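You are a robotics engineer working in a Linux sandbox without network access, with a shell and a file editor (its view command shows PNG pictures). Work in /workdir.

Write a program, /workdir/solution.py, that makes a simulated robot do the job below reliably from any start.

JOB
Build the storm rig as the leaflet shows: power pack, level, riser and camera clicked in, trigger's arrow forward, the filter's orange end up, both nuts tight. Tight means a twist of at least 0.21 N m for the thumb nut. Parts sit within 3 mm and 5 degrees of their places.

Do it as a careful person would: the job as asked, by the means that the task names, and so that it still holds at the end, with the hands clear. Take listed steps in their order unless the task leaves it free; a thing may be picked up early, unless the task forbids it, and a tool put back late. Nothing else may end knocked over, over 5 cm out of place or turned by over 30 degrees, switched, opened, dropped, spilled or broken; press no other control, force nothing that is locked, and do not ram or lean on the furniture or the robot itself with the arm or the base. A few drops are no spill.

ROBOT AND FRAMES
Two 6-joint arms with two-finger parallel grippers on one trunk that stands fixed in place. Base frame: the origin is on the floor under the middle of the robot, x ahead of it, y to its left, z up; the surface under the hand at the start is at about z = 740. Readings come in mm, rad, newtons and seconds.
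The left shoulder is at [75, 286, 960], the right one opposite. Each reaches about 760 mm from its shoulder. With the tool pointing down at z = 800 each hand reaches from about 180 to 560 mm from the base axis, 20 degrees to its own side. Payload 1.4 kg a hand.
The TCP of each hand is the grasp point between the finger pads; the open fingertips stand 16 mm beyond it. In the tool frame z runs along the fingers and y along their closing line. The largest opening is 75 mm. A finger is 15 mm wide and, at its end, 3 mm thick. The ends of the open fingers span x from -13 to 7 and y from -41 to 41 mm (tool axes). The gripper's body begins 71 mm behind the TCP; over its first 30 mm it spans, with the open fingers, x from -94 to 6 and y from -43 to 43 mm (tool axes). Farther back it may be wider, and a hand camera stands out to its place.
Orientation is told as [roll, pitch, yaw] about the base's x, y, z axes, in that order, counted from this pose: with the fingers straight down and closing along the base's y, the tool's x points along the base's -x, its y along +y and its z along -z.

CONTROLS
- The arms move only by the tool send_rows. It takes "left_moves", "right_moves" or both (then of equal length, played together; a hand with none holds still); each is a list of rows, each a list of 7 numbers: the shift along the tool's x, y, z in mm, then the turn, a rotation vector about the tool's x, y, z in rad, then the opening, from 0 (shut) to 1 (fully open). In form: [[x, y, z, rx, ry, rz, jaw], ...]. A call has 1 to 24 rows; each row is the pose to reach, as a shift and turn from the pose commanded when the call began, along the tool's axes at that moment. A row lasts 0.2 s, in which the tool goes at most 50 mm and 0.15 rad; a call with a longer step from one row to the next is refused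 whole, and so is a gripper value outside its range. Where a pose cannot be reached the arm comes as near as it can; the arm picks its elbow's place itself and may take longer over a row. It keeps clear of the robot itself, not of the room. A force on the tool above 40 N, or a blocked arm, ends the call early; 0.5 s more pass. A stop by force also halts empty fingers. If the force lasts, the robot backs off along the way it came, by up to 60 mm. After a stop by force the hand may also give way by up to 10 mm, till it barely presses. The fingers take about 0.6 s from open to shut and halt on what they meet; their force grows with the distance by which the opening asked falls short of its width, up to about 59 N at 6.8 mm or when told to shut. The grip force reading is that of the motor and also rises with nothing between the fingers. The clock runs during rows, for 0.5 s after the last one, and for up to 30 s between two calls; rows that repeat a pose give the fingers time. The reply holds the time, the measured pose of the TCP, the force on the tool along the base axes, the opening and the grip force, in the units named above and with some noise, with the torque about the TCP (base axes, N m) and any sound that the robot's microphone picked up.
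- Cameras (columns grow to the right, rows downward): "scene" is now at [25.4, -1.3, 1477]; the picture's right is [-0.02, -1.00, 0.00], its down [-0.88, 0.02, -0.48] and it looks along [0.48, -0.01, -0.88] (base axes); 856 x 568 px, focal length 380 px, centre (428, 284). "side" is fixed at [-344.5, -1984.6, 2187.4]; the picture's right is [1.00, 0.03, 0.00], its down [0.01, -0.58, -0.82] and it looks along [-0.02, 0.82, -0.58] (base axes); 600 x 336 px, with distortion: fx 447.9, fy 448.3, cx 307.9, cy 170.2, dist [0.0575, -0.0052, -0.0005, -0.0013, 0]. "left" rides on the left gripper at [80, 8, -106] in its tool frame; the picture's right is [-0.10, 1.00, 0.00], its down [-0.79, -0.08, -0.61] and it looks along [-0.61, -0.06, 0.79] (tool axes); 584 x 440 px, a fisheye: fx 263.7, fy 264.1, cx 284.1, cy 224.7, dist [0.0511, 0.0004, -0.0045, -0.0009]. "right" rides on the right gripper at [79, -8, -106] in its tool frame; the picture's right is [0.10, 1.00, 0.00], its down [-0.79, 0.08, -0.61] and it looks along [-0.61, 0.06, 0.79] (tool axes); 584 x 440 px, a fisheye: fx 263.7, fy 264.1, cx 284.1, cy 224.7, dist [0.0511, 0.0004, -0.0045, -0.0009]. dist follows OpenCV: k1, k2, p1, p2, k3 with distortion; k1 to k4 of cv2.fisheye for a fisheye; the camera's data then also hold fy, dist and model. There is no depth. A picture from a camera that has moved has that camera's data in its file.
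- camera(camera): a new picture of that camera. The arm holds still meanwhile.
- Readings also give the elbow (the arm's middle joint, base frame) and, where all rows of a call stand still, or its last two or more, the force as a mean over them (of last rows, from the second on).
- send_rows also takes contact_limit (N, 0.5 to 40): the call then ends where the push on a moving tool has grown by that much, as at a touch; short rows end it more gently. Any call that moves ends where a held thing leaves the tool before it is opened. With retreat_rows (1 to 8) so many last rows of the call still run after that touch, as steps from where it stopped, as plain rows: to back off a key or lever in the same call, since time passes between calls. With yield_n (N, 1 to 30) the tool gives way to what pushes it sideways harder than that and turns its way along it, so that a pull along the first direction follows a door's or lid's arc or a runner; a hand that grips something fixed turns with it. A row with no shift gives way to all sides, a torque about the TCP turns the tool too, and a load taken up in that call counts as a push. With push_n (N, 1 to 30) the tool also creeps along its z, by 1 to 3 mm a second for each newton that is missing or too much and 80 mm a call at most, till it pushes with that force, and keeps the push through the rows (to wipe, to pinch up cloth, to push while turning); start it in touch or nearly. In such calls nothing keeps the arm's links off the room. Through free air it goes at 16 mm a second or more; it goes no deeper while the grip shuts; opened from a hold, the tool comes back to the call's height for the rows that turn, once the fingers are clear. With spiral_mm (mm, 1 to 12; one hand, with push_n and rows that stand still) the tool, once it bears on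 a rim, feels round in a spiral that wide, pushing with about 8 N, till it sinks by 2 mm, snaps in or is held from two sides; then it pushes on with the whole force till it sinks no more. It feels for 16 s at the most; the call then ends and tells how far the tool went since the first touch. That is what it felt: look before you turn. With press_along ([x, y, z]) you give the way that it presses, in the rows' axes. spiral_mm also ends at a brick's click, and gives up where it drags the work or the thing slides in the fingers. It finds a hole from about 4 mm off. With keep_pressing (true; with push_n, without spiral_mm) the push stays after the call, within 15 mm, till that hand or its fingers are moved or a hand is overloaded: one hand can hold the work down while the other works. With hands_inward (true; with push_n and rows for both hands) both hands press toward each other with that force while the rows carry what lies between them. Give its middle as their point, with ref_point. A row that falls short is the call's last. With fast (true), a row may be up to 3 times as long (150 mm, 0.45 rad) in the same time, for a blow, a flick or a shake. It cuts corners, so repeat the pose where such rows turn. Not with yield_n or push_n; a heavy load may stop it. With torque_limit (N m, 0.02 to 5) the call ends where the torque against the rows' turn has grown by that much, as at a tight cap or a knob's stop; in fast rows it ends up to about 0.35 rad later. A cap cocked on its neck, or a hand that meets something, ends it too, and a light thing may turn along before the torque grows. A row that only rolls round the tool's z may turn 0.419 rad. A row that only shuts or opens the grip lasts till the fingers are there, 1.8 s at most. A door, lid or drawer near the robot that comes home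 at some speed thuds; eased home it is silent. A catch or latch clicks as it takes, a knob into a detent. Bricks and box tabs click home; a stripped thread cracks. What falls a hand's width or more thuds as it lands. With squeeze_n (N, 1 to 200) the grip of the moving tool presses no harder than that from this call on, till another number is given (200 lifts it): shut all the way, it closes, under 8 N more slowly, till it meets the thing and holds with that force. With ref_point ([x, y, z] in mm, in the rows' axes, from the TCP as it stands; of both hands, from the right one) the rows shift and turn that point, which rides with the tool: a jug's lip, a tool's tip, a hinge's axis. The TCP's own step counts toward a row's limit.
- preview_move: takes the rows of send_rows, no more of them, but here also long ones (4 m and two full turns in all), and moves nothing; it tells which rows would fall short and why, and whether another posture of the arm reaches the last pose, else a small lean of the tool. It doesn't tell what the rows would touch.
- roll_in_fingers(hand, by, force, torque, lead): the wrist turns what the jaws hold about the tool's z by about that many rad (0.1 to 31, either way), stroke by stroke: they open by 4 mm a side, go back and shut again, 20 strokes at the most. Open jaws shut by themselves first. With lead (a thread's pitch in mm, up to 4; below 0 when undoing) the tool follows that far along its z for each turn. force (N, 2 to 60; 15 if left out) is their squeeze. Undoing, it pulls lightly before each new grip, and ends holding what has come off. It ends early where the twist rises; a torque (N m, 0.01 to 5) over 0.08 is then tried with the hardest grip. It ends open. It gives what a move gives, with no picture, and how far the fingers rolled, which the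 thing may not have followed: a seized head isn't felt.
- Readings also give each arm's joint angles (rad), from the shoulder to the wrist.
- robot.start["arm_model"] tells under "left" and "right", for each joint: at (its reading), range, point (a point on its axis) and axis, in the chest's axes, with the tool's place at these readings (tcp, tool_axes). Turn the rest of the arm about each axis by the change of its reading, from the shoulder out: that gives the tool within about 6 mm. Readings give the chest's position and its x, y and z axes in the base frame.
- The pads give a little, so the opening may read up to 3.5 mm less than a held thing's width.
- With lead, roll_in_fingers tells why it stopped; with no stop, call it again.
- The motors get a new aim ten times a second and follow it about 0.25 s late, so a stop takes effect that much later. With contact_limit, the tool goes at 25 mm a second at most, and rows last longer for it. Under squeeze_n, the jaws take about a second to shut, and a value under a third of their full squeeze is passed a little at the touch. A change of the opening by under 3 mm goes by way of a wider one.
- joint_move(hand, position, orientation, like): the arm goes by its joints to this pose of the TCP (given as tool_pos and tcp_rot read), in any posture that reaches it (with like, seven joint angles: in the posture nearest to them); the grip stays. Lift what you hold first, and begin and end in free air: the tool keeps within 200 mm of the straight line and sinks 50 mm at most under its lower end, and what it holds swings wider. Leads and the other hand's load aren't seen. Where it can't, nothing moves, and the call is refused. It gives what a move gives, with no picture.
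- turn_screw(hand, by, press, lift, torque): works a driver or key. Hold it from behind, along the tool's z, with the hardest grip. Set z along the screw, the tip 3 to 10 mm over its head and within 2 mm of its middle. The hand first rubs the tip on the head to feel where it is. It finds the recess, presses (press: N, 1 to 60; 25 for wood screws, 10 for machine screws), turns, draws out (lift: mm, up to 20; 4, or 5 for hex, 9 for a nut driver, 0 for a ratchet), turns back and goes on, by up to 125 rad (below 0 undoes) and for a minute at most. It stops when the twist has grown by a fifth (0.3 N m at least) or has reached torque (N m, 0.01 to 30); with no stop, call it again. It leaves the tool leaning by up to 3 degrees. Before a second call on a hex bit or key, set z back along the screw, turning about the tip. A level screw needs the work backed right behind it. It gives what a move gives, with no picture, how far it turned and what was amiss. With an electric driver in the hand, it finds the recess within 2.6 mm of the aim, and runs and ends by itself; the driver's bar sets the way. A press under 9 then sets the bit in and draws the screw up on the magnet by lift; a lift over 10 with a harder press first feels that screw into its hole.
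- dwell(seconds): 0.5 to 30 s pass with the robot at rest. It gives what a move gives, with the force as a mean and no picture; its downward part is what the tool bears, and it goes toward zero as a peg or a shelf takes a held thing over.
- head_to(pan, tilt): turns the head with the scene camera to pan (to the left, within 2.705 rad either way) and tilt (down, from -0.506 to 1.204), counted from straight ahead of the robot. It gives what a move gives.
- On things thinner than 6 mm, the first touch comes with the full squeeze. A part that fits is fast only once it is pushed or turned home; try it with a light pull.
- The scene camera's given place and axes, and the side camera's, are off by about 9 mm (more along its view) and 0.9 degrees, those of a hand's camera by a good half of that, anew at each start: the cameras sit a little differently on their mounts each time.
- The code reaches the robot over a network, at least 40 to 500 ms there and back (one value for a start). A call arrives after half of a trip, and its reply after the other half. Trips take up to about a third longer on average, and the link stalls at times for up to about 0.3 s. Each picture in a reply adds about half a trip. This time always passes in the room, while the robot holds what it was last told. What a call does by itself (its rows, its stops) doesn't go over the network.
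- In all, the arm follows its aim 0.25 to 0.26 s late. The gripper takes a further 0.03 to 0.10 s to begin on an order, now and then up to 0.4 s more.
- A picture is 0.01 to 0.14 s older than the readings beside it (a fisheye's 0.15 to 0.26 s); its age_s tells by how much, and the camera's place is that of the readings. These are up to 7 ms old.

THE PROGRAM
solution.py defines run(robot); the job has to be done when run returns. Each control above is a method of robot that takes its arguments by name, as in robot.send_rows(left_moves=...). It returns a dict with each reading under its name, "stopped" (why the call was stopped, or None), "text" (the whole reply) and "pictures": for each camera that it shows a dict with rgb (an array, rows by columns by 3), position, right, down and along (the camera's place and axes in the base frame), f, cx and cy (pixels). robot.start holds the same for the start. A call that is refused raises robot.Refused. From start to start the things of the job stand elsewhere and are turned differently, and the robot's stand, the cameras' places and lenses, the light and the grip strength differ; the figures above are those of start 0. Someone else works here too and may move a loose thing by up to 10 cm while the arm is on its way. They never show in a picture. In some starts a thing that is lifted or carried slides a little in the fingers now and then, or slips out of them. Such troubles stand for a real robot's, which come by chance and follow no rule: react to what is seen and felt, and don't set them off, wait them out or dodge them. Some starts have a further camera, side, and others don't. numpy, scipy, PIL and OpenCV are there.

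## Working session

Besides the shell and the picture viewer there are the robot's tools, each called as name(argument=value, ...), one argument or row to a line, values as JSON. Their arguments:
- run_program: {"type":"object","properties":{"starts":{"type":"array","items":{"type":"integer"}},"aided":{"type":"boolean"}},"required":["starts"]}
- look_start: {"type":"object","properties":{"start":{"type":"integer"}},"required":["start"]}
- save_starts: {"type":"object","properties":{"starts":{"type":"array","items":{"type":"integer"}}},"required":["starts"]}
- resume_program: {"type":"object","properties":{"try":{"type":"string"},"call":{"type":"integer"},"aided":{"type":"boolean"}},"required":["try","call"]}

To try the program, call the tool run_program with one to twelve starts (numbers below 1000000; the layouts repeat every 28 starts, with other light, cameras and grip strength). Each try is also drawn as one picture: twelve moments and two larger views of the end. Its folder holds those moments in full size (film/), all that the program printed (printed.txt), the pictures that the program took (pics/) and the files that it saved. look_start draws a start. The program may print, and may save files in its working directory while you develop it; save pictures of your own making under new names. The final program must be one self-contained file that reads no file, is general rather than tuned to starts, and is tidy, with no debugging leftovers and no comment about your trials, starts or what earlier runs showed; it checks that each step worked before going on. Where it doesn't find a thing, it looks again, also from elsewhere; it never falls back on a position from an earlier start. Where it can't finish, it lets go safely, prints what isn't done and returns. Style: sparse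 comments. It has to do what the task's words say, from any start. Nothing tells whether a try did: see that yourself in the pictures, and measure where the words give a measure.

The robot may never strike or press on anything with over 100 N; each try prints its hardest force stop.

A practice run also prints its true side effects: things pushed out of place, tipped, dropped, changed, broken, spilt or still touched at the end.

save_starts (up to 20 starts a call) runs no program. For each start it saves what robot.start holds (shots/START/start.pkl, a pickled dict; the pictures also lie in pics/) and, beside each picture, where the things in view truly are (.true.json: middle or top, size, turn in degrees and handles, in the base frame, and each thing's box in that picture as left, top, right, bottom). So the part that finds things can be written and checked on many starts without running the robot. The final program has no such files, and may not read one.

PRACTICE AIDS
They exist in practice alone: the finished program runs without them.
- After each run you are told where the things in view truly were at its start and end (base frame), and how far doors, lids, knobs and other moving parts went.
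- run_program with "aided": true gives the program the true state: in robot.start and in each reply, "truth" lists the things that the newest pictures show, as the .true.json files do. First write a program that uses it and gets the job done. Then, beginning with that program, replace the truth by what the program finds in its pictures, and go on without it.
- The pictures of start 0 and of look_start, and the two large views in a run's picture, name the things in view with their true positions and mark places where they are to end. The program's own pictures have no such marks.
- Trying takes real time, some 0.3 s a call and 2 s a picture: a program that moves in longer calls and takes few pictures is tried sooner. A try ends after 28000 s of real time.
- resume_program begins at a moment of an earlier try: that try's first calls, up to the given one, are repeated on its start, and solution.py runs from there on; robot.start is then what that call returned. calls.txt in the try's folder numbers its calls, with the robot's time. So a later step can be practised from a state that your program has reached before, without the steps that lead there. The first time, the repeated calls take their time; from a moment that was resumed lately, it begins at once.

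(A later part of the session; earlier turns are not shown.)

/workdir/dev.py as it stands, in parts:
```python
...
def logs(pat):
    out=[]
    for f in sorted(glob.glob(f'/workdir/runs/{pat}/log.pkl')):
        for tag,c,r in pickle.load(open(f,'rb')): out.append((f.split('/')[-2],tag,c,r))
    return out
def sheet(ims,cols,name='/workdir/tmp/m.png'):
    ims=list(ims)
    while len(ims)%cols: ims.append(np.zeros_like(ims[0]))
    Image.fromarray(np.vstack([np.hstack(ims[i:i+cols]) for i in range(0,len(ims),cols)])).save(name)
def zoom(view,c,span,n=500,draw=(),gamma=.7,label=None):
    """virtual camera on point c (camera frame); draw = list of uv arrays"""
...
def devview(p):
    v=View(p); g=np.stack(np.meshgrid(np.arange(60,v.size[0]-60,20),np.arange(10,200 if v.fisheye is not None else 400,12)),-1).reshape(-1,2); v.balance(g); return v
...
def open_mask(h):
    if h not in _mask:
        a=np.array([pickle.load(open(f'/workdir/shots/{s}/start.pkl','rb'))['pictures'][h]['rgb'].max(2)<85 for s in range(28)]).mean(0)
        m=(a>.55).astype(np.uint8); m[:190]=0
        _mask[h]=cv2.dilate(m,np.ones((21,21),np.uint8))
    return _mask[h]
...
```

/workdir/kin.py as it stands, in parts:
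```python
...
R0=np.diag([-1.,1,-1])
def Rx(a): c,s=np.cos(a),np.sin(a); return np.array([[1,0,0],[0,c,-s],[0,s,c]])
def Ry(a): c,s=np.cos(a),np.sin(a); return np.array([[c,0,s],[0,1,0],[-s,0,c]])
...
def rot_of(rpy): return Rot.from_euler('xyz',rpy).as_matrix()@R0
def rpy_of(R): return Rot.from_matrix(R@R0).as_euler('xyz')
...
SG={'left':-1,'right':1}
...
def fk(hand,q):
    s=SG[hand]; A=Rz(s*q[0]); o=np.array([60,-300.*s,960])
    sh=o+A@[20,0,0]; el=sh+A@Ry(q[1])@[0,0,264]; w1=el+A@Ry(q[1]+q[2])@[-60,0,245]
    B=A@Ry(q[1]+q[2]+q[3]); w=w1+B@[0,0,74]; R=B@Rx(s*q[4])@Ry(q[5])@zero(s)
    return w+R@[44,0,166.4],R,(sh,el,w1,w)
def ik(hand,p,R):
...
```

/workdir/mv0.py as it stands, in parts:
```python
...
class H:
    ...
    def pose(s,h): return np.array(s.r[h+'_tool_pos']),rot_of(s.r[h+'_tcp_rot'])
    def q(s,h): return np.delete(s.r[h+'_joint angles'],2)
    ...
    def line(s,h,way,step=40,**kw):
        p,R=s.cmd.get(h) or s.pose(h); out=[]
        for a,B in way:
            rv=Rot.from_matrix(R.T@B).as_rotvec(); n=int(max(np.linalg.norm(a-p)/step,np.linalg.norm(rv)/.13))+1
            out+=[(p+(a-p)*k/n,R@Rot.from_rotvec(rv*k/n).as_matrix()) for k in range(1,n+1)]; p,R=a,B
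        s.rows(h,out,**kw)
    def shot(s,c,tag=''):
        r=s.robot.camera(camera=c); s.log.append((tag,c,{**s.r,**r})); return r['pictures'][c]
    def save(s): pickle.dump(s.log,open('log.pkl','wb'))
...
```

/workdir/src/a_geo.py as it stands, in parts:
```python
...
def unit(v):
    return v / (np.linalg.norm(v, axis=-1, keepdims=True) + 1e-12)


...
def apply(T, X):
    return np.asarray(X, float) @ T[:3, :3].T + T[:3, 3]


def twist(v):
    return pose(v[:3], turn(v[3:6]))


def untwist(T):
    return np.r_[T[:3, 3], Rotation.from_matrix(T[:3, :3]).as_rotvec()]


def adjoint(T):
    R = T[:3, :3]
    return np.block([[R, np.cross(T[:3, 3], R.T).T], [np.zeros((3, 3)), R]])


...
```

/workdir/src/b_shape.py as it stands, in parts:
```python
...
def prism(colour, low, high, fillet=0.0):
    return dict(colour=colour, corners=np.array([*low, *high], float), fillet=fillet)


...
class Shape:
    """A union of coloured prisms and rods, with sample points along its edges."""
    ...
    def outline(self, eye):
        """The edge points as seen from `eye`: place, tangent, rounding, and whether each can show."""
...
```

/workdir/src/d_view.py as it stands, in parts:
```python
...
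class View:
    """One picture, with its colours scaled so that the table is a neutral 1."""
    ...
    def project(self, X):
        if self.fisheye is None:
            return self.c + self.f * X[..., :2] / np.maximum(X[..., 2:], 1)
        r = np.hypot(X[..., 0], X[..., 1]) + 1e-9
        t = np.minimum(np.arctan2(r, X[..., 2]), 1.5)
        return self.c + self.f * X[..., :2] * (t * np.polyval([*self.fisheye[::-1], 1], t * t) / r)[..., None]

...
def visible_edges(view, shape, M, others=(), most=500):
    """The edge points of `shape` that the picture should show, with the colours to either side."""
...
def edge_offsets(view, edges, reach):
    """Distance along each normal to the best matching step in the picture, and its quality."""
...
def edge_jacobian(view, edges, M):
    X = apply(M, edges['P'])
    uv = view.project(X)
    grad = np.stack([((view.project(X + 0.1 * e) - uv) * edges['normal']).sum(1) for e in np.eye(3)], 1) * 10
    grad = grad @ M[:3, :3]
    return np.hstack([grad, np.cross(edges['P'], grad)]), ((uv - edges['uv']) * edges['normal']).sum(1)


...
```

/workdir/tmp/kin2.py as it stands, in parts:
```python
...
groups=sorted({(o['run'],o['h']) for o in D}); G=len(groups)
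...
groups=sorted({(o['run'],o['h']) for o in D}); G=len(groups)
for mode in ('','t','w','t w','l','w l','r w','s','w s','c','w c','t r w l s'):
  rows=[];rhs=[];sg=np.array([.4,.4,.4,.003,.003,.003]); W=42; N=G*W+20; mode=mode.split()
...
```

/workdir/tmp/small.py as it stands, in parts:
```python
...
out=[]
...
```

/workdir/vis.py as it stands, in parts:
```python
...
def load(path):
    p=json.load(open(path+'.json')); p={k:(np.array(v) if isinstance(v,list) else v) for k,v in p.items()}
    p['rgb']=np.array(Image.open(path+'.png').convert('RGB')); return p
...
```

View /workdir/tmp/m.png

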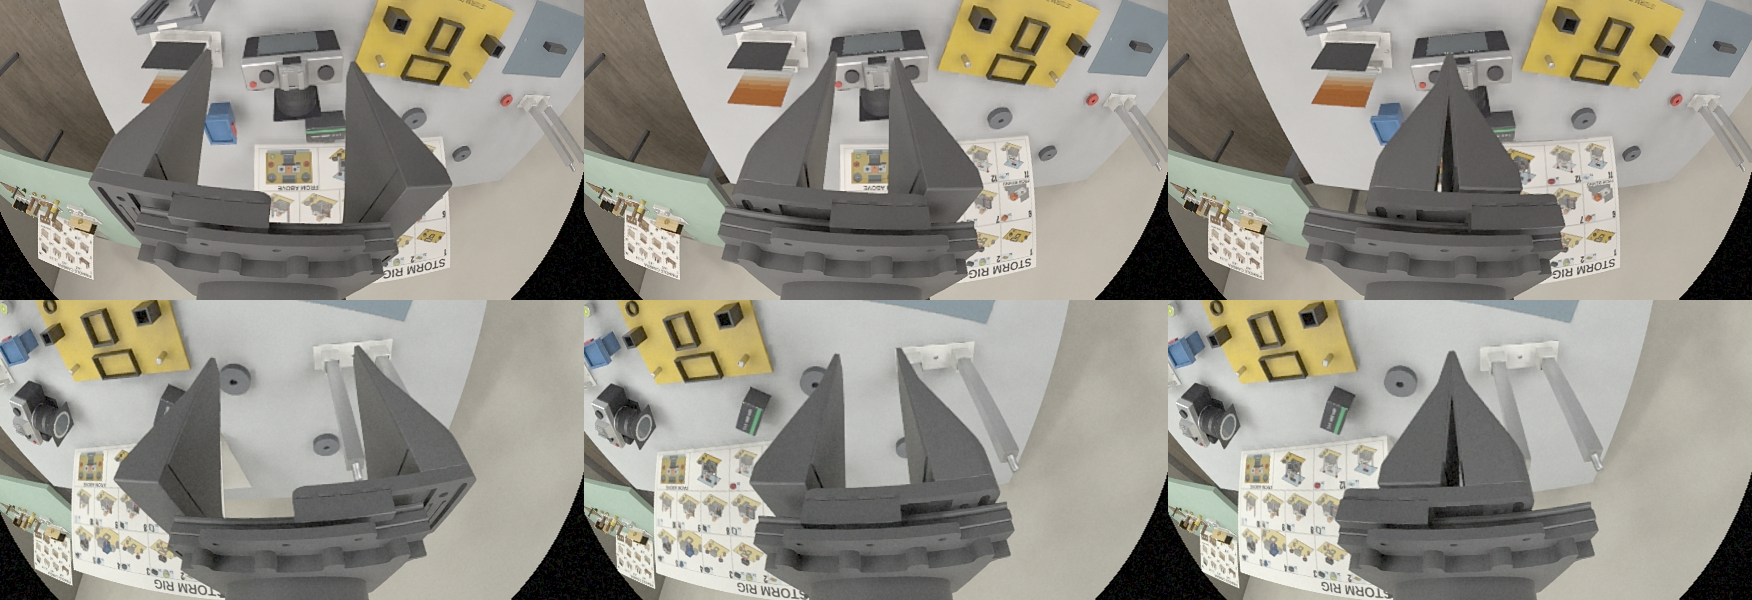

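```bash
cd /workdir && python - <<'E'
from kin import *
c=np.array([25,0,1477.])
for name in ('side','front','side2','back'):
    best=[]
    for x in range(200,480,40):
      for y in range(-250,100,50):
        for z in (1100,1150,1200,1250):
          p=np.array([x,y,z]); v=(c-p)/np.linalg.norm(c-p)
          for a in np.arange(0,6.28,.3):
            u=np.cross(v,[0,1,0]);u/=np.linalg.norm(u); Z=np.cos(a)*u+np.sin(a)*np.cross(v,u)
            X={'front':v,'back':-v,'side':np.cross(v,Z),'side2':-np.cross(v,Z)}[name]
            R=np.c_[X,np.cross(Z,X),Z]; q,m=ik('right',p,R)
            if m>.12 and v[2]>.6: best.append((np.linalg.norm(c-p),p.tolist(),rpy_of(R).round(3).tolist(),q.round(2)))
    print(name,sorted(best,key=lambda b:b[0])[:1])
E
```

```text
side [(np.float64(286.6251907980176), [200, 0, 1250], [2.176, -0.274, -1.198], array([ 1.37, -0.49,  2.6 , -1.3 ,  2.23,  0.71]))]
front [(np.float64(286.6251907980176), [200, 0, 1250], [1.183, 0.914, 0.0], array([ 0.59, -0.2 ,  1.68,  0.8 ,  0.36,  1.85]))]
side2 [(np.float64(418.63349125458177), [200, 50, 1100], [-1.784, 0.399, 2.912], array([ 1.2 , -0.21,  2.83, -1.25,  1.35, -1.93]))]
back [(np.float64(286.6251907980176), [200, 0, 1250], [-2.383, -0.914, -3.142], array([ 1.48, -0.6 ,  2.43, -0.8 ,  2.1 , -0.78]))]
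```

```bash
cd /workdir && (cat kin.py mv0.py; cat <<'E'
def run(robot):
  s=H(robot); T=robot.start['truth']; h='right'
  try:
    s.r=robot.joint_move(hand='left',position=[170,480,980],orientation=[0,0,.9])
    robot.head_to(pan=0,tilt=.9)
    views=[([200, 0, 1250], [2.176, -0.274, -1.198]),([200, 0, 1250], [1.183, 0.914, 0.0]),([200, 0, 1250], [-2.383, -0.914, -3.142]),([200, 50, 1100], [-1.784, 0.399, 2.912])]
    for p,o in views:
        try: s.r=robot.joint_move(hand=h,position=p,orientation=o)
        except robot.Refused as e: print(e); continue
        s.shot('scene','g'); 
    s.r=robot.joint_move(hand=h,position=[300,-250,980],orientation=[0,0,0])
    t=[t for t in T if t['name']=='lightning trigger'][0]; c=np.array(t['centre'])
    R=rot_of([0,0,np.radians((t['yaw']+180)%180-90)])
    s.line(h,[(np.r_[c[:2],900],R),(np.r_[c[:2],770],R)],step=20)
    s.r=robot.send_rows(right_moves=[[0,0,0,0,0,0,0]]*5); s.jaw[h]=0; s.shot(h,'held')
    s.line(h,[(np.r_[c[:2],950],R)])
    s.shot(h,'held')
    for p,o in views[:3]+[([200,0,1250],[2.6,0,0]),([200,0,1250],[2.9,0,-.8])]:
        try: s.r=robot.joint_move(hand=h,position=p,orientation=o)
        except robot.Refused as e: print(e); continue
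        s.shot('scene','t'); 
  finally: s.save()
E
) > solution.py
```

```text
(no output)
```

run_program(
  starts=[14],
  aided=true,
)

```text
start 14: the program ran to its end; ended at 22 s after 19 calls; force stops 0; side effects: rig trigger is still touched; picture: runs/010_start14/film.png
truly, at the start (base frame, mm): ground plate middle [456.0, -131.0, 760.0], turned -93.0 degrees; lightning trigger middle [302.0, -371.0, 755.0], turned 46.0 degrees; filter holder middle [423.0, -609.0, 781.0], turned -17.0 degrees; square dark filter middle [464.0, -530.0, 782.0], turned -90.0 degrees; tall graduated filter middle [505.0, -530.0, 795.0], turned -90.0 degrees; round weight middle [672.0, 289.0, 748.0], turned 141.0 degrees; round weight middle [727.0, 177.0, 748.0], turned -172.0 degrees; roof post middle [555.0, 270.0, 847.0], turned -90.0 degrees; roof post middle [555.0, 200.0, 847.0], turned -90.0 degrees; rain roof middle [388.0, 281.0, 752.0], turned 10.0 degrees; camera riser middle [363.0, -502.0, 766.0], turned -120.0 degrees; power pack middle [618.0, -87.0, 760.0], turned 63.0 degrees; bubble level middle [288.0, -250.0, 750.0], turned -106.0 degrees; silver camera middle [452.0, -387.0, 788.0], turned 177.0 degrees; thumb nut middle [404.0, 134.0, 747.0], turned -25.0 degrees; thumb nut middle [287.0, -193.0, 747.0], turned -179.0 degrees
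truly, at the end (base frame, mm): ground plate middle [456.0, -131.0, 760.0], turned -93.0 degrees; lightning trigger middle [196.0, 13.0, 1242.0], turned 29.0 degrees; filter holder middle [423.0, -609.0, 781.0], turned -17.0 degrees; square dark filter middle [464.0, -530.0, 782.0], turned -90.0 degrees; tall graduated filter middle [505.0, -530.0, 795.0], turned -90.0 degrees; round weight middle [672.0, 289.0, 748.0], turned 141.0 degrees; round weight middle [727.0, 177.0, 748.0], turned -172.0 degrees; roof post middle [555.0, 270.0, 847.0], turned -90.0 degrees; roof post middle [555.0, 200.0, 847.0], turned -90.0 degrees; rain roof middle [388.0, 281.0, 752.0], turned 10.0 degrees; camera riser middle [363.0, -502.0, 766.0], turned -120.0 degrees; power pack middle [618.0, -87.0, 760.0], turned 63.0 degrees; bubble level middle [288.0, -250.0, 750.0], turned -106.0 degrees; silver camera middle [445.0, -385.0, 788.0], turned -173.0 degrees; thumb nut middle [404.0, 134.0, 747.0], turned -25.0 degrees; thumb nut middle [287.0, -193.0, 747.0], turned -179.0 degrees
it found no way there; nothing moved
it found no way there; nothing moved
it found no way there; nothing moved
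it found no way there; nothing moved
it found no way there; nothing moved
it found no way there; nothing moved
it found no way there; nothing moved
```

```bash
cd /workdir && python - <<'E'
exec(open('/workdir/dev.py').read())
L=logs('010*'); print([(l[1],l[2],l[3]['right_tool_pos'],l[3]['right_tcp_rot'],l[3]['right_grip_width']) for l in L])
ims=[]
for l in L:
    v=View(l[3]['pictures'][l[2]]); import kin
    ims.append(zoom(v,apply(inv(v.T)@pose(l[3]['right_tool_pos'],kin.rot_of(l[3]['right_tcp_rot'])),(-20,0,-50) if l[2]=='scene' else (0,0,0)),280 if l[2]=='scene' else 130,400,gamma=.5))
sheet(ims,4)
E
```

```text
[('g', 'scene', [202.0, 1.0, 1248.6], [1.174, 0.906, -0.01], 75.0), ('held', 'right', [300.5, -372.1, 770.4], [-0.005, 0.005, -0.766], 33.0), ('held', 'right', [301.8, -369.1, 945.8], [-0.007, 0.011, -0.763], 33.0), ('t', 'scene', [201.7, 0.7, 1248.5], [1.173, 0.909, -0.019], 33.0)]
```

View /workdir/tmp/m.png

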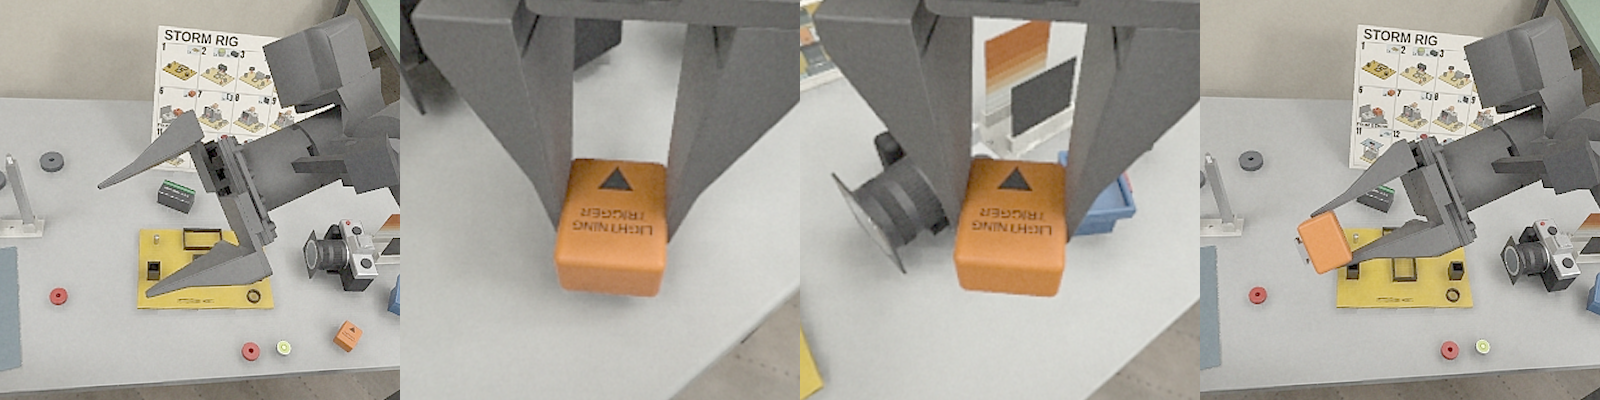

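```bash
cd /workdir && (cat kin.py mv0.py; cat <<'E'
def cands(name):
    c=np.array([25,0,1477.]); best=[]
    for x in range(280,480,50):
      for y in range(-250,100,75):
        for z in (1100,1175,1250):
          p=np.array([x,y,z]); v=(c-p)/np.linalg.norm(c-p)
          for a in np.arange(0,6.28,.3):
            u=np.cross(v,[0,1,0]);u/=np.linalg.norm(u); Z=np.cos(a)*u+np.sin(a)*np.cross(v,u)
            X={'front':v,'back':-v,'side':np.cross(v,Z),'side2':-np.cross(v,Z),'diag':(np.cross(v,Z)+v)/2**.5}[name]
            R=np.c_[X,np.cross(Z,X),Z]; q,m=ik('right',p,R)
            if m>.2 and v[2]>.55 and q[1]>-.3 and q[2]<2.3: best.append((np.linalg.norm(c-p),p.tolist(),rpy_of(R).round(3).tolist()))
    return sorted(best)[:8]
def run(robot):
  s=H(robot); T=robot.start['truth']; h='right'
  def show(tag):
    for name in ('side','side2','back','diag'):
      for _,p,o in cands(name):
        try: s.r=robot.joint_move(hand=h,position=p,orientation=o)
        except robot.Refused as e: continue
        s.shot('scene',tag+name); break
  try:
    s.r=robot.joint_move(hand='left',position=[170,480,980],orientation=[0,0,.9])
    robot.head_to(pan=-.2,tilt=.8)
    show('g')
    s.r=robot.joint_move(hand=h,position=[300,-250,980],orientation=[0,0,0])
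    t=[t for t in T if t['name']=='lightning trigger'][0]; c=np.array(t['centre'])
    R=rot_of([0,0,np.radians((t['yaw']+180)%180-90)])
    s.line(h,[(np.r_[c[:2],900],R),(np.r_[c[:2],772],R)],step=20)
    s.r=robot.send_rows(right_moves=[[0,0,0,0,0,0,0]]*5); s.jaw[h]=0
    s.line(h,[(np.r_[c[:2],950],R)])
    show('t')
  finally: s.save()
E
) > solution.py
```

```text
(no output)
```

run_program(
  starts=[0],
  aided=true,
)

```text
start 0: the program ran to its end; ended at 24 s after 18 calls; force stops 0; side effects: rig trigger is still touched; picture: runs/011_start0/film.png
truly, at the start (base frame, mm): ground plate middle [381.0, -42.0, 760.0], turned -95.0 degrees; lightning trigger middle [240.0, -184.0, 755.0], turned 68.0 degrees; filter holder middle [346.0, -419.0, 781.0], turned -78.0 degrees; square dark filter middle [414.0, -430.0, 782.0], turned -90.0 degrees; tall graduated filter middle [455.0, -430.0, 795.0], turned -90.0 degrees; round weight middle [693.0, 200.0, 748.0], turned -71.0 degrees; round weight middle [562.0, -13.0, 748.0], turned 179.0 degrees; roof post middle [505.0, 370.0, 847.0], turned -90.0 degrees; roof post middle [505.0, 300.0, 847.0], turned -90.0 degrees; rain roof middle [352.0, 261.0, 752.0], turned -88.0 degrees; camera riser middle [569.0, -380.0, 766.0], turned 99.0 degrees; power pack middle [575.0, -196.0, 760.0], turned -81.0 degrees; bubble level middle [235.0, -101.0, 750.0], turned -37.0 degrees; silver camera middle [446.0, -267.0, 788.0], turned 100.0 degrees; thumb nut middle [501.0, 212.0, 747.0], turned 5.0 degrees; thumb nut middle [238.0, 5.0, 747.0], turned -110.0 degrees
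truly, at the end (base frame, mm): ground plate middle [381.0, -42.0, 760.0], turned -95.0 degrees; lightning trigger middle [273.0, -9.0, 1252.0], turned 115.0 degrees; filter holder middle [346.0, -419.0, 781.0], turned -78.0 degrees; square dark filter middle [414.0, -430.0, 782.0], turned -90.0 degrees; tall graduated filter middle [455.0, -430.0, 795.0], turned -90.0 degrees; round weight middle [693.0, 200.0, 748.0], turned -71.0 degrees; round weight middle [562.0, -13.0, 748.0], turned 179.0 degrees; roof post middle [505.0, 370.0, 847.0], turned -90.0 degrees; roof post middle [505.0, 300.0, 847.0], turned -90.0 degrees; rain roof middle [352.0, 261.0, 752.0], turned -88.0 degrees; camera riser middle [569.0, -380.0, 766.0], turned 99.0 degrees; power pack middle [575.0, -196.0, 760.0], turned -81.0 degrees; bubble level middle [235.0, -101.0, 750.0], turned -37.0 degrees; silver camera middle [446.0, -267.0, 788.0], turned 100.0 degrees; thumb nut middle [501.0, 212.0, 747.0], turned 5.0 degrees; thumb nut middle [238.0, 5.0, 747.0], turned -110.0 degrees
```

```bash
cd /workdir && python - <<'E'
exec(open('/workdir/dev.py').read())
import kin
L=logs('011*'); print([(l[1]) for l in L])
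ims=[]
for l in L:
    v=View(l[3]['pictures'][l[2]]); M=inv(v.T)@pose(l[3]['right_tool_pos'],kin.rot_of(l[3]['right_tcp_rot']))
    # rectify on tool plane
    A=EX if 'side' in l[1] else EY if 'back' in l[1] else unit(EX-EY)
    s=np.arange(-150,110,.5); z=np.arange(-230,50,.5)
    uv=v.project(apply(M,s[None,:,None]*A+z[:,None,None]*EZ-(44*EX if 'back' in l[1] else 0))).astype(np.float32)
    im=(255*(cv2.remap(v.raw,uv,None,cv2.INTER_CUBIC).clip(0,255)/255)**.5).astype(np.uint8)
    for x in range(-140,110,20):
        for zz in range(-220,50,20): cv2.circle(im,((x+150)*2,(zz+230)*2),2 if x==0 or zz==0 else 1,(255,0,0),-1)
    ims.append(im)
sheet(ims,3)
E
```

```text
['gside', 'gback', 'gdiag', 'tside', 'tback', 'tdiag']
```

View /workdir/tmp/m.png

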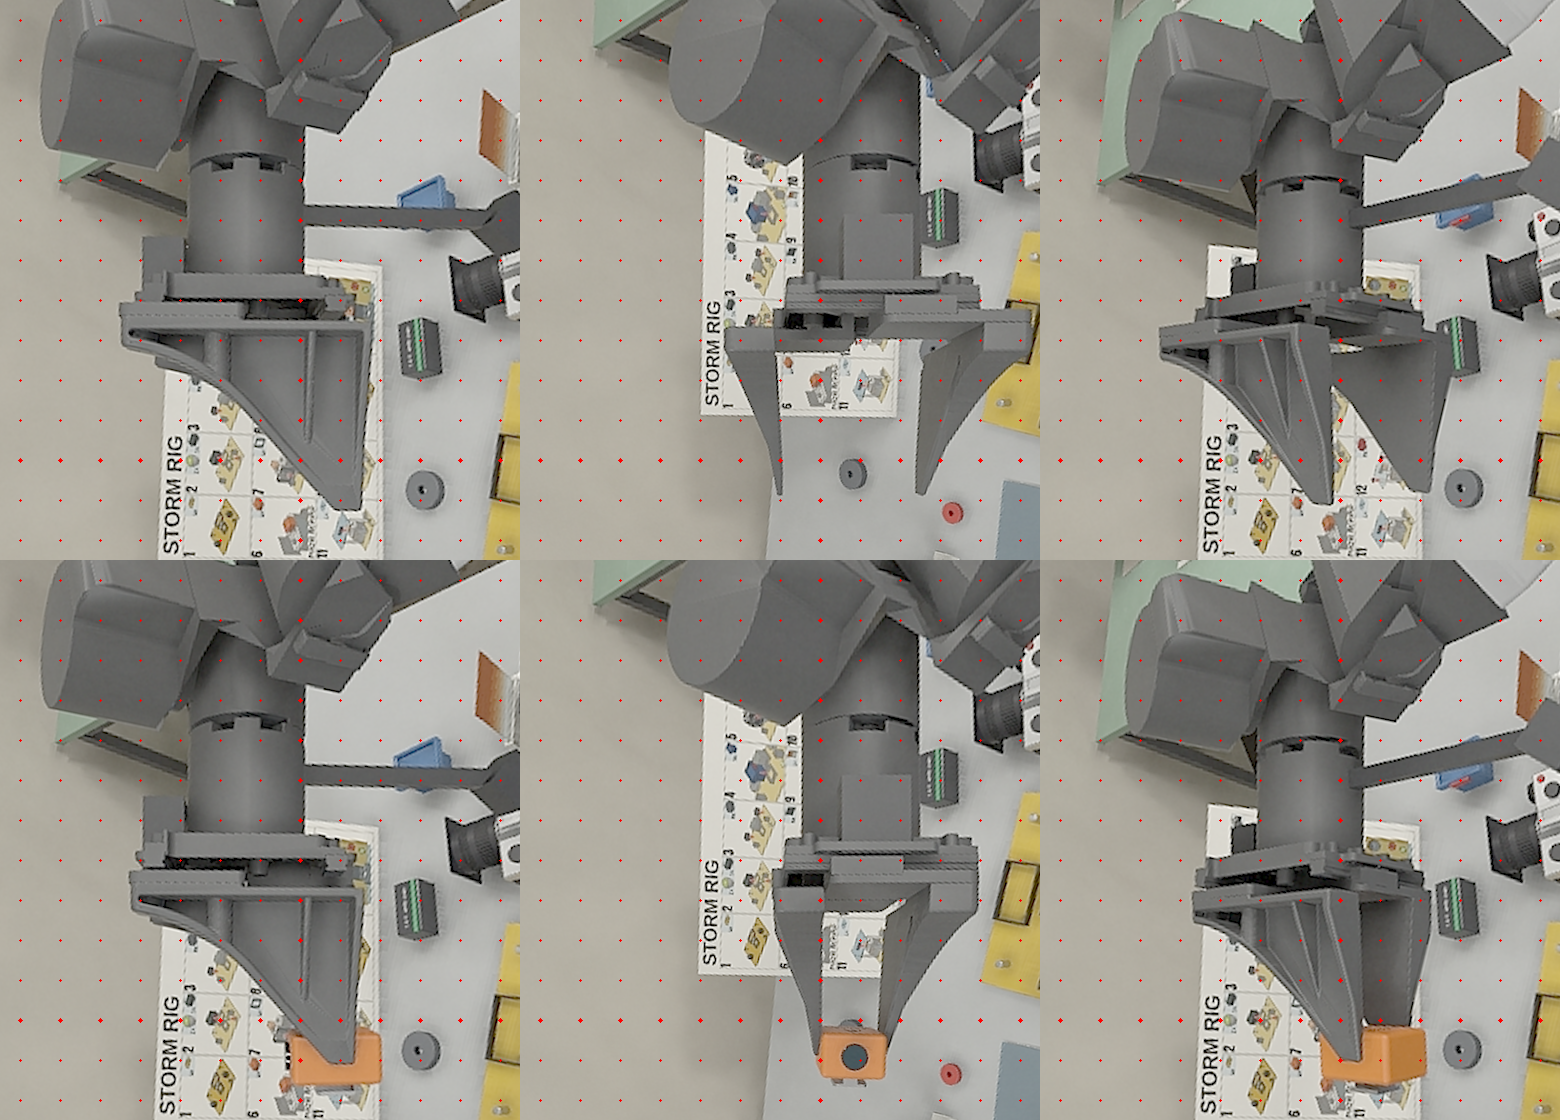

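```bash
cd /workdir && cat > tmp/finger.py <<'E'
exec(open('dev.py').read())
MO={'left':twist(np.array([79.4675, 7.8702, -107.0762, -0.4965, -0.5471, 1.6018])),'right':twist(np.array([79.4383, -7.8518, -106.1266, -0.5337, -0.4836, 1.4152]))}
Z=(16,2,-14,-34,-52)
def fingers(P,w):
    S=[]
    for s in (1,-1):
        rings=[]
        for k,z in enumerate(Z):
            b,f,t,i=[P[n+str(k)] for n in 'bfti']
            r=[(b,s*(w/2),z),(f,s*(w/2+i),z),(f,s*(w/2+t),z),(b,s*(w/2+.6*t),z)]
            rings.append(r if s>0 else r[::-1])
        S+=[prism((.22,.22,.22),lo,hi) for hi,lo in zip(rings,rings[1:])]
    return Shape(S)
P={}
for k,(b,f,t,i) in enumerate([(-8,5,2.5,0),(-19,5.5,5,0),(-33,6,9,0),(-52,7,17,.8),(-72,8,23,1.5)]): P.update({'b%d'%k:b,'f%d'%k:f,'t%d'%k:t,'i%d'%k:i})
G=[]
for s in (0,1,5,10,20,21):
    for h in MO:
        L=[l for l in logs(f'008_start{s}') if l[1]=='jaw' and l[2]==h][-5:]
        G.append([inv(MO[h]),h,[(devview(l[3]['pictures'][h]),75*j) for l,j in zip(L,(1,.7,.4,.2,0))][:4],s])
for s in range(28):
    st=pickle.load(open(f'shots/{s}/start.pkl','rb'))
    for h in MO:
        if s not in (0,1,5,10,20,21): G.append([inv(MO[h]),h,[(devview(st['pictures'][h]),75)],s])
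keys=[k for k in P if k not in('i0','i1')]; P0=dict(P)
for it in range(9):
    reach=(14,9,6,4,3,3,2.5,2,2)[it]
    sh={w:fingers(P,w) for w in (75,75*.7,75*.4,75*.2)}; alt={w:[fingers({**P,k:P[k]+1e-4},w) for k in keys] for w in sh}
    H=np.eye(len(keys))/9; g=np.array([P0[k]-P[k] for k in keys])/9; res=[]
    for grp in G:
      for rep in range(3 if it<2 else 1):
        M,h,obs,_=grp; Ad=adjoint(MO[h]); St=np.linalg.inv(Ad@np.diag([4,4,4,.008,.008,.008])**2@Ad.T)
        A=St.copy(); a=St@untwist(inv(M)@inv(MO[h])); B=np.zeros((6,len(keys))); HH=0;gg=0
        for v,w in obs:
            e=visible_edges(v,sh[w],M); m=e['strong']&(e['P'][:,2]>-49); e={k:x[m] for k,x in e.items()}
            off,q=edge_offsets(v,e,reach); J,_=edge_jacobian(v,e,M); eye=inv(M)[:3,3]
            K=np.stack([((v.project(apply(M,x.outline(eye)[0][e['index']]))-e['uv'])*e['normal']).sum(1)/1e-4 if len(x.edges)==len(sh[w].edges) else 0*off for x in alt[w]],1); K[np.abs(K)>50]=0
            W=q/(1+(off/(reach*.5))**2)**2*(.3 if it>1 else .02)
            A+=J.T@(J*W[:,None]); a+=J.T@(W*off); B+=J.T@(K*W[:,None]); HH+=K.T@(K*W[:,None]); gg+=K.T@(W*off); res.append(np.sqrt((W*off**2).sum()/W.sum()))
        Ai=np.linalg.inv(A); grp[0]=M@twist(Ai@a)
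      H+=HH-B.T@Ai@B; g+=gg-B.T@Ai@a
    d=np.linalg.solve(H,g)
    for k,x in zip(keys,d): P[k]+=float(np.clip(x,-2,2))+1e-3
    print(it,np.mean(res))
for k,z in enumerate(Z): print(z,[round(P[n+str(k)],1) for n in 'bfti'])
E=np.array([untwist(inv(MO[g[1]])@inv(g[0])) for g in G]); print(E.mean(0),E.std(0)); print(np.c_[E[:12,:3],np.degrees(E[:12,3:])])
pickle.dump((P,[(g[3],g[1],inv(g[0])) for g in G]),open('tmp/finger.pkl','wb'))
ims=[]
for grp,k in ((G[1],0),(G[1],2),(G[10],0),(G[10],3),(G[20],0),(G[33],0)):
    v,w=grp[2][k]; e=visible_edges(v,fingers(P,w),grp[0]); ims.append(zoom(v,apply(grp[0],(0,0,-20)),170,520,[e['uv'][e['strong']]]))
sheet(ims,3)
E
time python tmp/finger.py
```

```text
0 2.6475840743308194
1 1.1801107060470073
2 0.8459890234250105
3 0.5653796622059157
4 0.4543988291070135
5 0.5232048638590535
6 0.4018944126565777
7 0.31730567373536844
8 0.30832968556480067
16 [-5.3, 4.5, 2.9, 0]
2 [-17.8, 4.7, 5.2, 0]
-14 [-28.2, 5.6, 7.8, 0.3]
-34 [-41.1, 5.0, 16.9, 8.0]
-52 [-57.1, 5.4, 23.9, 1.5]
[ 0.64  0.55  0.72 -0.    0.   -0.  ] [2.58 2.57 4.83 0.   0.   0.  ]
[[  0.58   1.28  -0.13   0.17  -0.17  -0.59]
 [  2.25   1.14   4.63   0.12  -0.1   -0.08]
 [ -0.85   2.28   3.29  -0.29  -0.2    0.32]
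 [  6.07   6.26   0.26   0.38   0.47  -0.22]
 [  0.56   1.24   1.19  -0.46  -0.01   0.27]
 [ -0.41   4.03 -10.85  -0.    -0.16  -0.21]
 [  2.57  -0.12  -2.87   0.1    0.79   0.05]
 [  0.52  -1.75   0.9   -0.29   0.17  -0.  ]
 [  1.58   3.78  -3.72  -0.13   0.33  -0.42]
 [ -1.91  -1.46   3.62  -0.1   -0.17  -0.05]
 [ -0.81   1.72   4.91  -0.22   0.27   0.11]
 [  1.26   4.14  -0.54  -0.14  -0.05   0.31]]
real	0m27.177s
user	0m26.004s
sys	0m1.210s
```

View /workdir/tmp/m.png

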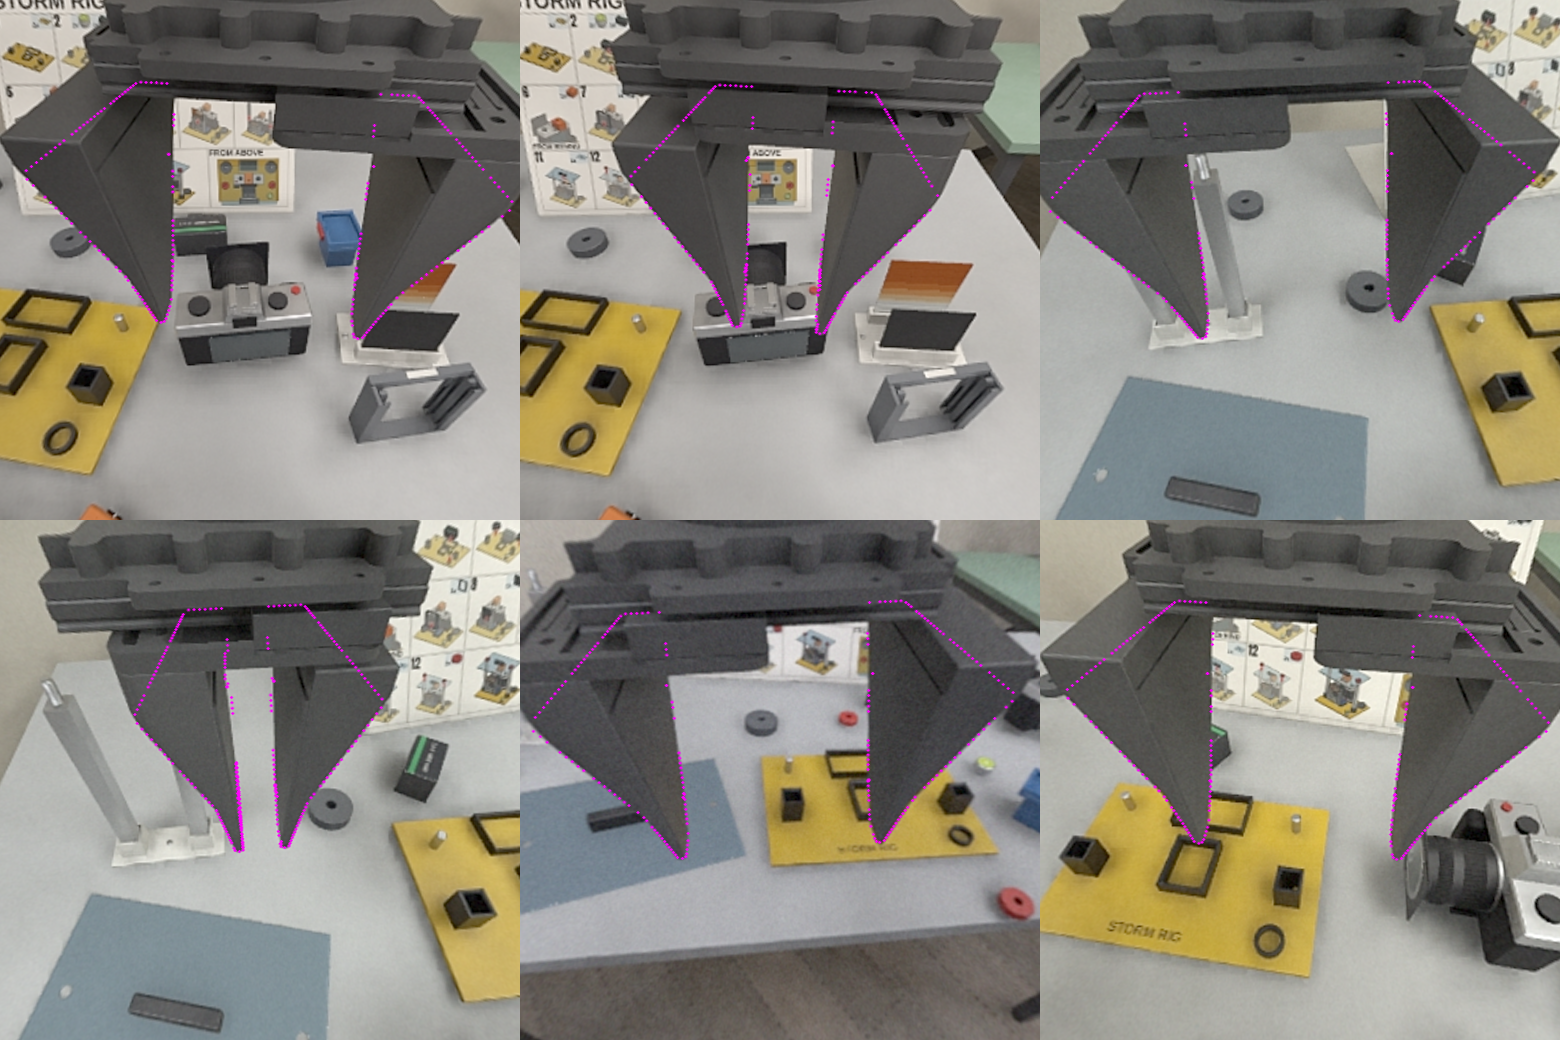

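```bash
cd /workdir
cat > tmp/kin3.py <<'E'
exec(open('tmp/kin2.py').read().split("for mode in")[0])
P,MM=pickle.load(open('tmp/finger.pkl','rb')); MM={(s,h):M for s,h,M in MM}
for mode in ('','m','t','t m','t w','t m w','t r','t r m','t l','t l m','t s','t s m','t g','t g m','t a','t a m','t r w l s m g'):
  rows=[];rhs=[];sg=np.array([.4,.4,.4,.003,.003,.003]); W=60; N=G*W+20; mode=mode.split()
  for o in D:
    T,J,g=o['T'],o['J'],o['g']; C=o['plate']@inv(o['M']); e=untwist(inv(T)@C@inv(MM[int(o['run'].split('start')[1]),o['h']]))
    k=groups.index((o['run'],o['h']))*W; A=np.zeros((6,N)); A[:,k:k+6]=J; A[:,k+6:k+12]=adjoint(pose(MO[o['h']][:3,3]))
    A[:,k+12:k+18]=adjoint(inv(T)@pose([60,-300*kin.SG[o['h']],960]))
    for n,(j,m) in enumerate([(1,0),(1,1),(1,2),(2,1),(2,2),(3,2),(4,2),(5,2)]): A[:,G*W+n]=J[:,j]*g[j,m]
    A[:,G*W+8:G*W+14]=J*o['dir']
    if 'w' in mode: A[3:,k+24:k+27]=J[3:,3:]
    if 'l' in mode:
        pts=kin.fk(o['h'],o['q'])[2]
        for n in range(3): A[:3,k+27+n]=T[:3,:3].T@(pts[n+1]-pts[n])
    if 's' in mode: A[:,k+18:k+24]=J*(o['q']-[.5,.8,1,1,1.57,0])
    if 'g' in mode: A[:,k+30:k+36]=J*g.sum(1); A[:,k+36:k+42]=J*o['dir']
    if 'a' in mode:
        q=o['q']; s=kin.SG[o['h']]; pts=kin.fk(o['h'],q)[2]
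        for n,(pt,ang) in enumerate(zip(pts,(0,q[1],q[1]+q[2],q[1:4].sum()))):
            F=adjoint(inv(T)@pose(pt,rz(s*q[0])@ry(ang))); A[:,k+42+2*n]=F[:,3]; A[:,k+43+2*n]=F[:,5]
    rows.append(A/sg[:,None]); rhs.append(e/sg)
  pr=np.r_[np.tile([.03]*6+([2,2,2,.01,.01,.01] if 'm' in mode else [.3,.3,.3,.002,.002,.002])+([6]*3 if 't' in mode else [.4,.4,.1])+([.01]*3 if 'r' in mode else [1e-4,1e-4,.005])+[.01]*6+[.04]*3+[.01]*3+[.005]*6+[.001]*6+[.005]*18,G),[.05]*20]
  A=np.vstack(rows);b=np.hstack(rhs); x=np.linalg.solve(A.T@A+np.diag(pr**-2),A.T@b); r=((b-A@x).reshape(-1,6)*sg)
  ev=-.5*(((b-A@x)**2).sum()+((x/pr)**2).sum())-.5*np.linalg.slogdet((A*pr).T@(A*pr)+np.eye(N))[1]
  print(mode,round(ev),'rms',r.std(0)[:3],np.degrees(r.std(0)[3:]),'shared',np.degrees(x[G*W:G*W+14]))
  if mode==['t','m']:
    for k,g in enumerate(groups): y=x[k*W:k*W+W]; print(g,np.degrees(y[:6]),y[6:9],np.degrees(y[9:12]),y[12:15])
E
python tmp/kin3.py
(cat kin.py mv0.py; cat <<'E'
def run(robot):
  s=H(robot); h='right'; out=[]; rng=np.random.default_rng(int(robot.start['right_tool_pos'][0]*10))
  try:
    s.r=robot.joint_move(hand='left',position=[170,480,980],orientation=[0,0,.9])
    s.r=robot.joint_move(hand=h,position=[330,-300,900],orientation=[0,0,0]); p0,R0=s.pose(h); q0=s.q(h)
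    while len(out)<250:
        a=rng.uniform(-1.9,2.2); r=rng.uniform(90,330); p=np.array([60+r*np.cos(a),-300+r*np.sin(a),rng.uniform(760,1080)])
        R=rot_of([0,0,a+rng.uniform(-2,2)])@Ry(rng.uniform(-.7,.9))@Rx(rng.normal()*.2)
        q,m=ik(h,p,R)
        if m<.05: continue
        P=[fk(h,q0+(q-q0)*k/12)[:2] for k in range(1,13)]
        rows=[[*(R0.T@(a-p0)).tolist(),*Rot.from_matrix(R0.T@B).as_rotvec().tolist(),1] for a,B in P]
        try: r=robot.preview_move(right_moves=rows); out.append((q0,q,r['text']))
        except robot.Refused as e: out.append((q0,q,'REF'+str(e)))
  finally: pickle.dump(out,open('prev.pkl','wb'))
E
) > solution.py
```

```text
[] -2429 rms [0.89 0.84 0.91] [0.25 0.18 0.18] shared [-0.31  0.88 -0.   -2.79  2.85  0.94  1.2   5.65 -0.08 -0.09 -0.07 -0.08 -0.09 -0.12]
['m'] -2092 rms [0.88 0.8  0.91] [0.24 0.18 0.18] shared [ 0.03  0.9  -0.46 -2.63  3.38  0.37  0.12  5.   -0.08 -0.09 -0.07 -0.06 -0.09 -0.13]
['t'] -1554 rms [0.69 0.62 0.72] [0.21 0.16 0.17] shared [-0.4   0.44  0.11 -1.64  2.39  1.98  0.52  4.28 -0.09 -0.08 -0.06 -0.06 -0.09 -0.12]
['t', 'm'] -1245 rms [0.65 0.56 0.71] [0.18 0.15 0.17] shared [-0.32 -0.12  0.63 -0.43  1.3   1.99 -0.95  3.32 -0.1  -0.08 -0.06 -0.05 -0.09 -0.13]
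('008_start0', 'left') [-0.69  0.08 -1.76  0.17  0.65  3.32] [ 1.73 -1.3  -4.25] [-0.1  -0.11 -0.12] [-7.22  0.54 -4.79]
('008_start0', 'right') [ 0.01 -0.45 -1.05 -2.07  0.35  1.86] [ 1.68  0.73 -3.19] [ 0.14 -0.18  0.06] [-11.42  -2.9   -3.31]
('008_start1', 'left') [-0.2   0.49 -1.27 -1.74  1.7  -3.19] [ 1.63  0.51 -1.27] [ 0.18 -0.25  0.28] [-12.97  -2.79   2.49]
('008_start1', 'right') [-0.46  0.16 -1.32  1.02 -0.29  2.5 ] [ 1.72  0.91 -2.46] [0.01 0.02 0.1 ] [ 0.16 -2.76 -0.76]
('008_start10', 'right') [ 0.32 -0.44 -0.48 -3.45  0.84 -1.52] [ 3.11 -0.33 -0.17] [-0.04 -0.66 -0.14] [-13.35   0.06   3.97]
('008_start20', 'left') [-0.43 -0.05 -0.76 -0.52 -0.2  -0.91] [ 2.11  0.2  -4.18] [ 0.03 -0.28  0.09] [-2.51 -0.1  -1.64]
('008_start20', 'right') [ 0.42  0.01 -0.78  1.92  2.55  0.65] [ 2.43  0.15 -2.61] [ 0.1  -0.45  0.02] [ 8.58  1.89 -0.42]
('008_start21', 'right') [-0.64 -0.09 -0.4   2.12 -0.15  0.5 ] [ 3.21  0.99 -3.42] [ 0.11 -0.38 -0.16] [ 9.22  0.61 -1.78]
('008_start5', 'right') [ 0.04  0.02 -0.96  2.05 -1.85  1.12] [ 4.65  0.12 -4.34] [ 0.1  -0.26  0.05] [ 9.02 -6.9   0.42]
['t', 'w'] -1475 rms [0.63 0.6  0.63] [0.19 0.14 0.17] shared [-0.45  0.52 -0.06 -1.33  2.3   1.79 -0.15  3.72 -0.1  -0.07 -0.05 -0.05 -0.1  -0.12]
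['t', 'm', 'w'] -1175 rms [0.61 0.54 0.63] [0.17 0.13 0.17] shared [-0.28 -0.09  0.4  -0.64  1.75  1.5  -1.15  2.89 -0.1  -0.07 -0.05 -0.05 -0.09 -0.13]
['t', 'r'] -1356 rms [0.58 0.6  0.56] [0.19 0.15 0.17] shared [-0.89  1.36 -0.55 -1.31  2.18  1.92  0.28  4.86 -0.09 -0.07 -0.04 -0.05 -0.12 -0.13]
['t', 'r', 'm'] -1084 rms [0.56 0.53 0.56] [0.16 0.13 0.17] shared [-0.91  1.2  -0.35 -0.99  1.83  1.66 -0.88  3.93 -0.1  -0.07 -0.04 -0.04 -0.11 -0.13]
['t', 'l'] -1545 rms [0.67 0.6  0.72] [0.2  0.15 0.17] shared [-0.27  0.24  0.12 -2.03  2.52  1.63  0.13  4.1  -0.09 -0.08 -0.07 -0.06 -0.1  -0.13]
['t', 'l', 'm'] -1238 rms [0.64 0.54 0.69] [0.18 0.15 0.17] shared [-0.57 -0.21  0.82 -0.35  1.08  1.71 -1.05  3.27 -0.1  -0.08 -0.07 -0.06 -0.09 -0.13]
['t', 's'] -1539 rms [0.64 0.59 0.69] [0.2  0.16 0.16] shared [-0.16  0.46 -0.08 -2.08  2.71  1.54 -2.04  4.95 -0.09 -0.08 -0.06 -0.05 -0.09 -0.12]
['t', 's', 'm'] -1250 rms [0.63 0.53 0.68] [0.17 0.15 0.16] shared [-0.17 -0.08  0.58 -0.35  1.29  2.06 -1.25  5.16 -0.1  -0.08 -0.06 -0.05 -0.09 -0.12]
['t', 'g'] -1491 rms [0.64 0.58 0.67] [0.2  0.16 0.13] shared [-0.47  0.43  0.15 -1.92  2.59  1.64  0.42  4.74 -0.09 -0.08 -0.06 -0.06 -0.09 -0.12]
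['t', 'g', 'm'] -1200 rms [0.61 0.52 0.66] [0.17 0.15 0.13] shared [-0.31 -0.17  0.66 -0.59  1.46  1.72 -0.89  3.69 -0.1  -0.07 -0.06 -0.05 -0.09 -0.13]
['t', 'a'] -1484 rms [0.58 0.57 0.74] [0.2  0.16 0.16] shared [-0.43  0.4   0.16 -1.49  2.29  1.67  0.14  4.9  -0.09 -0.08 -0.06 -0.06 -0.11 -0.12]
['t', 'a', 'm'] -1202 rms [0.56 0.5  0.73] [0.17 0.15 0.16] shared [-0.4   0.1   0.47 -0.75  1.59  1.55 -1.12  3.72 -0.09 -0.08 -0.06 -0.06 -0.1  -0.13]
['t', 'r', 'w', 'l', 's', 'm', 'g'] -1107 rms [0.51 0.43 0.47] [0.16 0.13 0.12] shared [ 0.22 -0.24  0.15 -1.34  2.24  1.08 -1.02  4.47 -0.1  -0.07 -0.04 -0.05 -0.11 -0.13]
```

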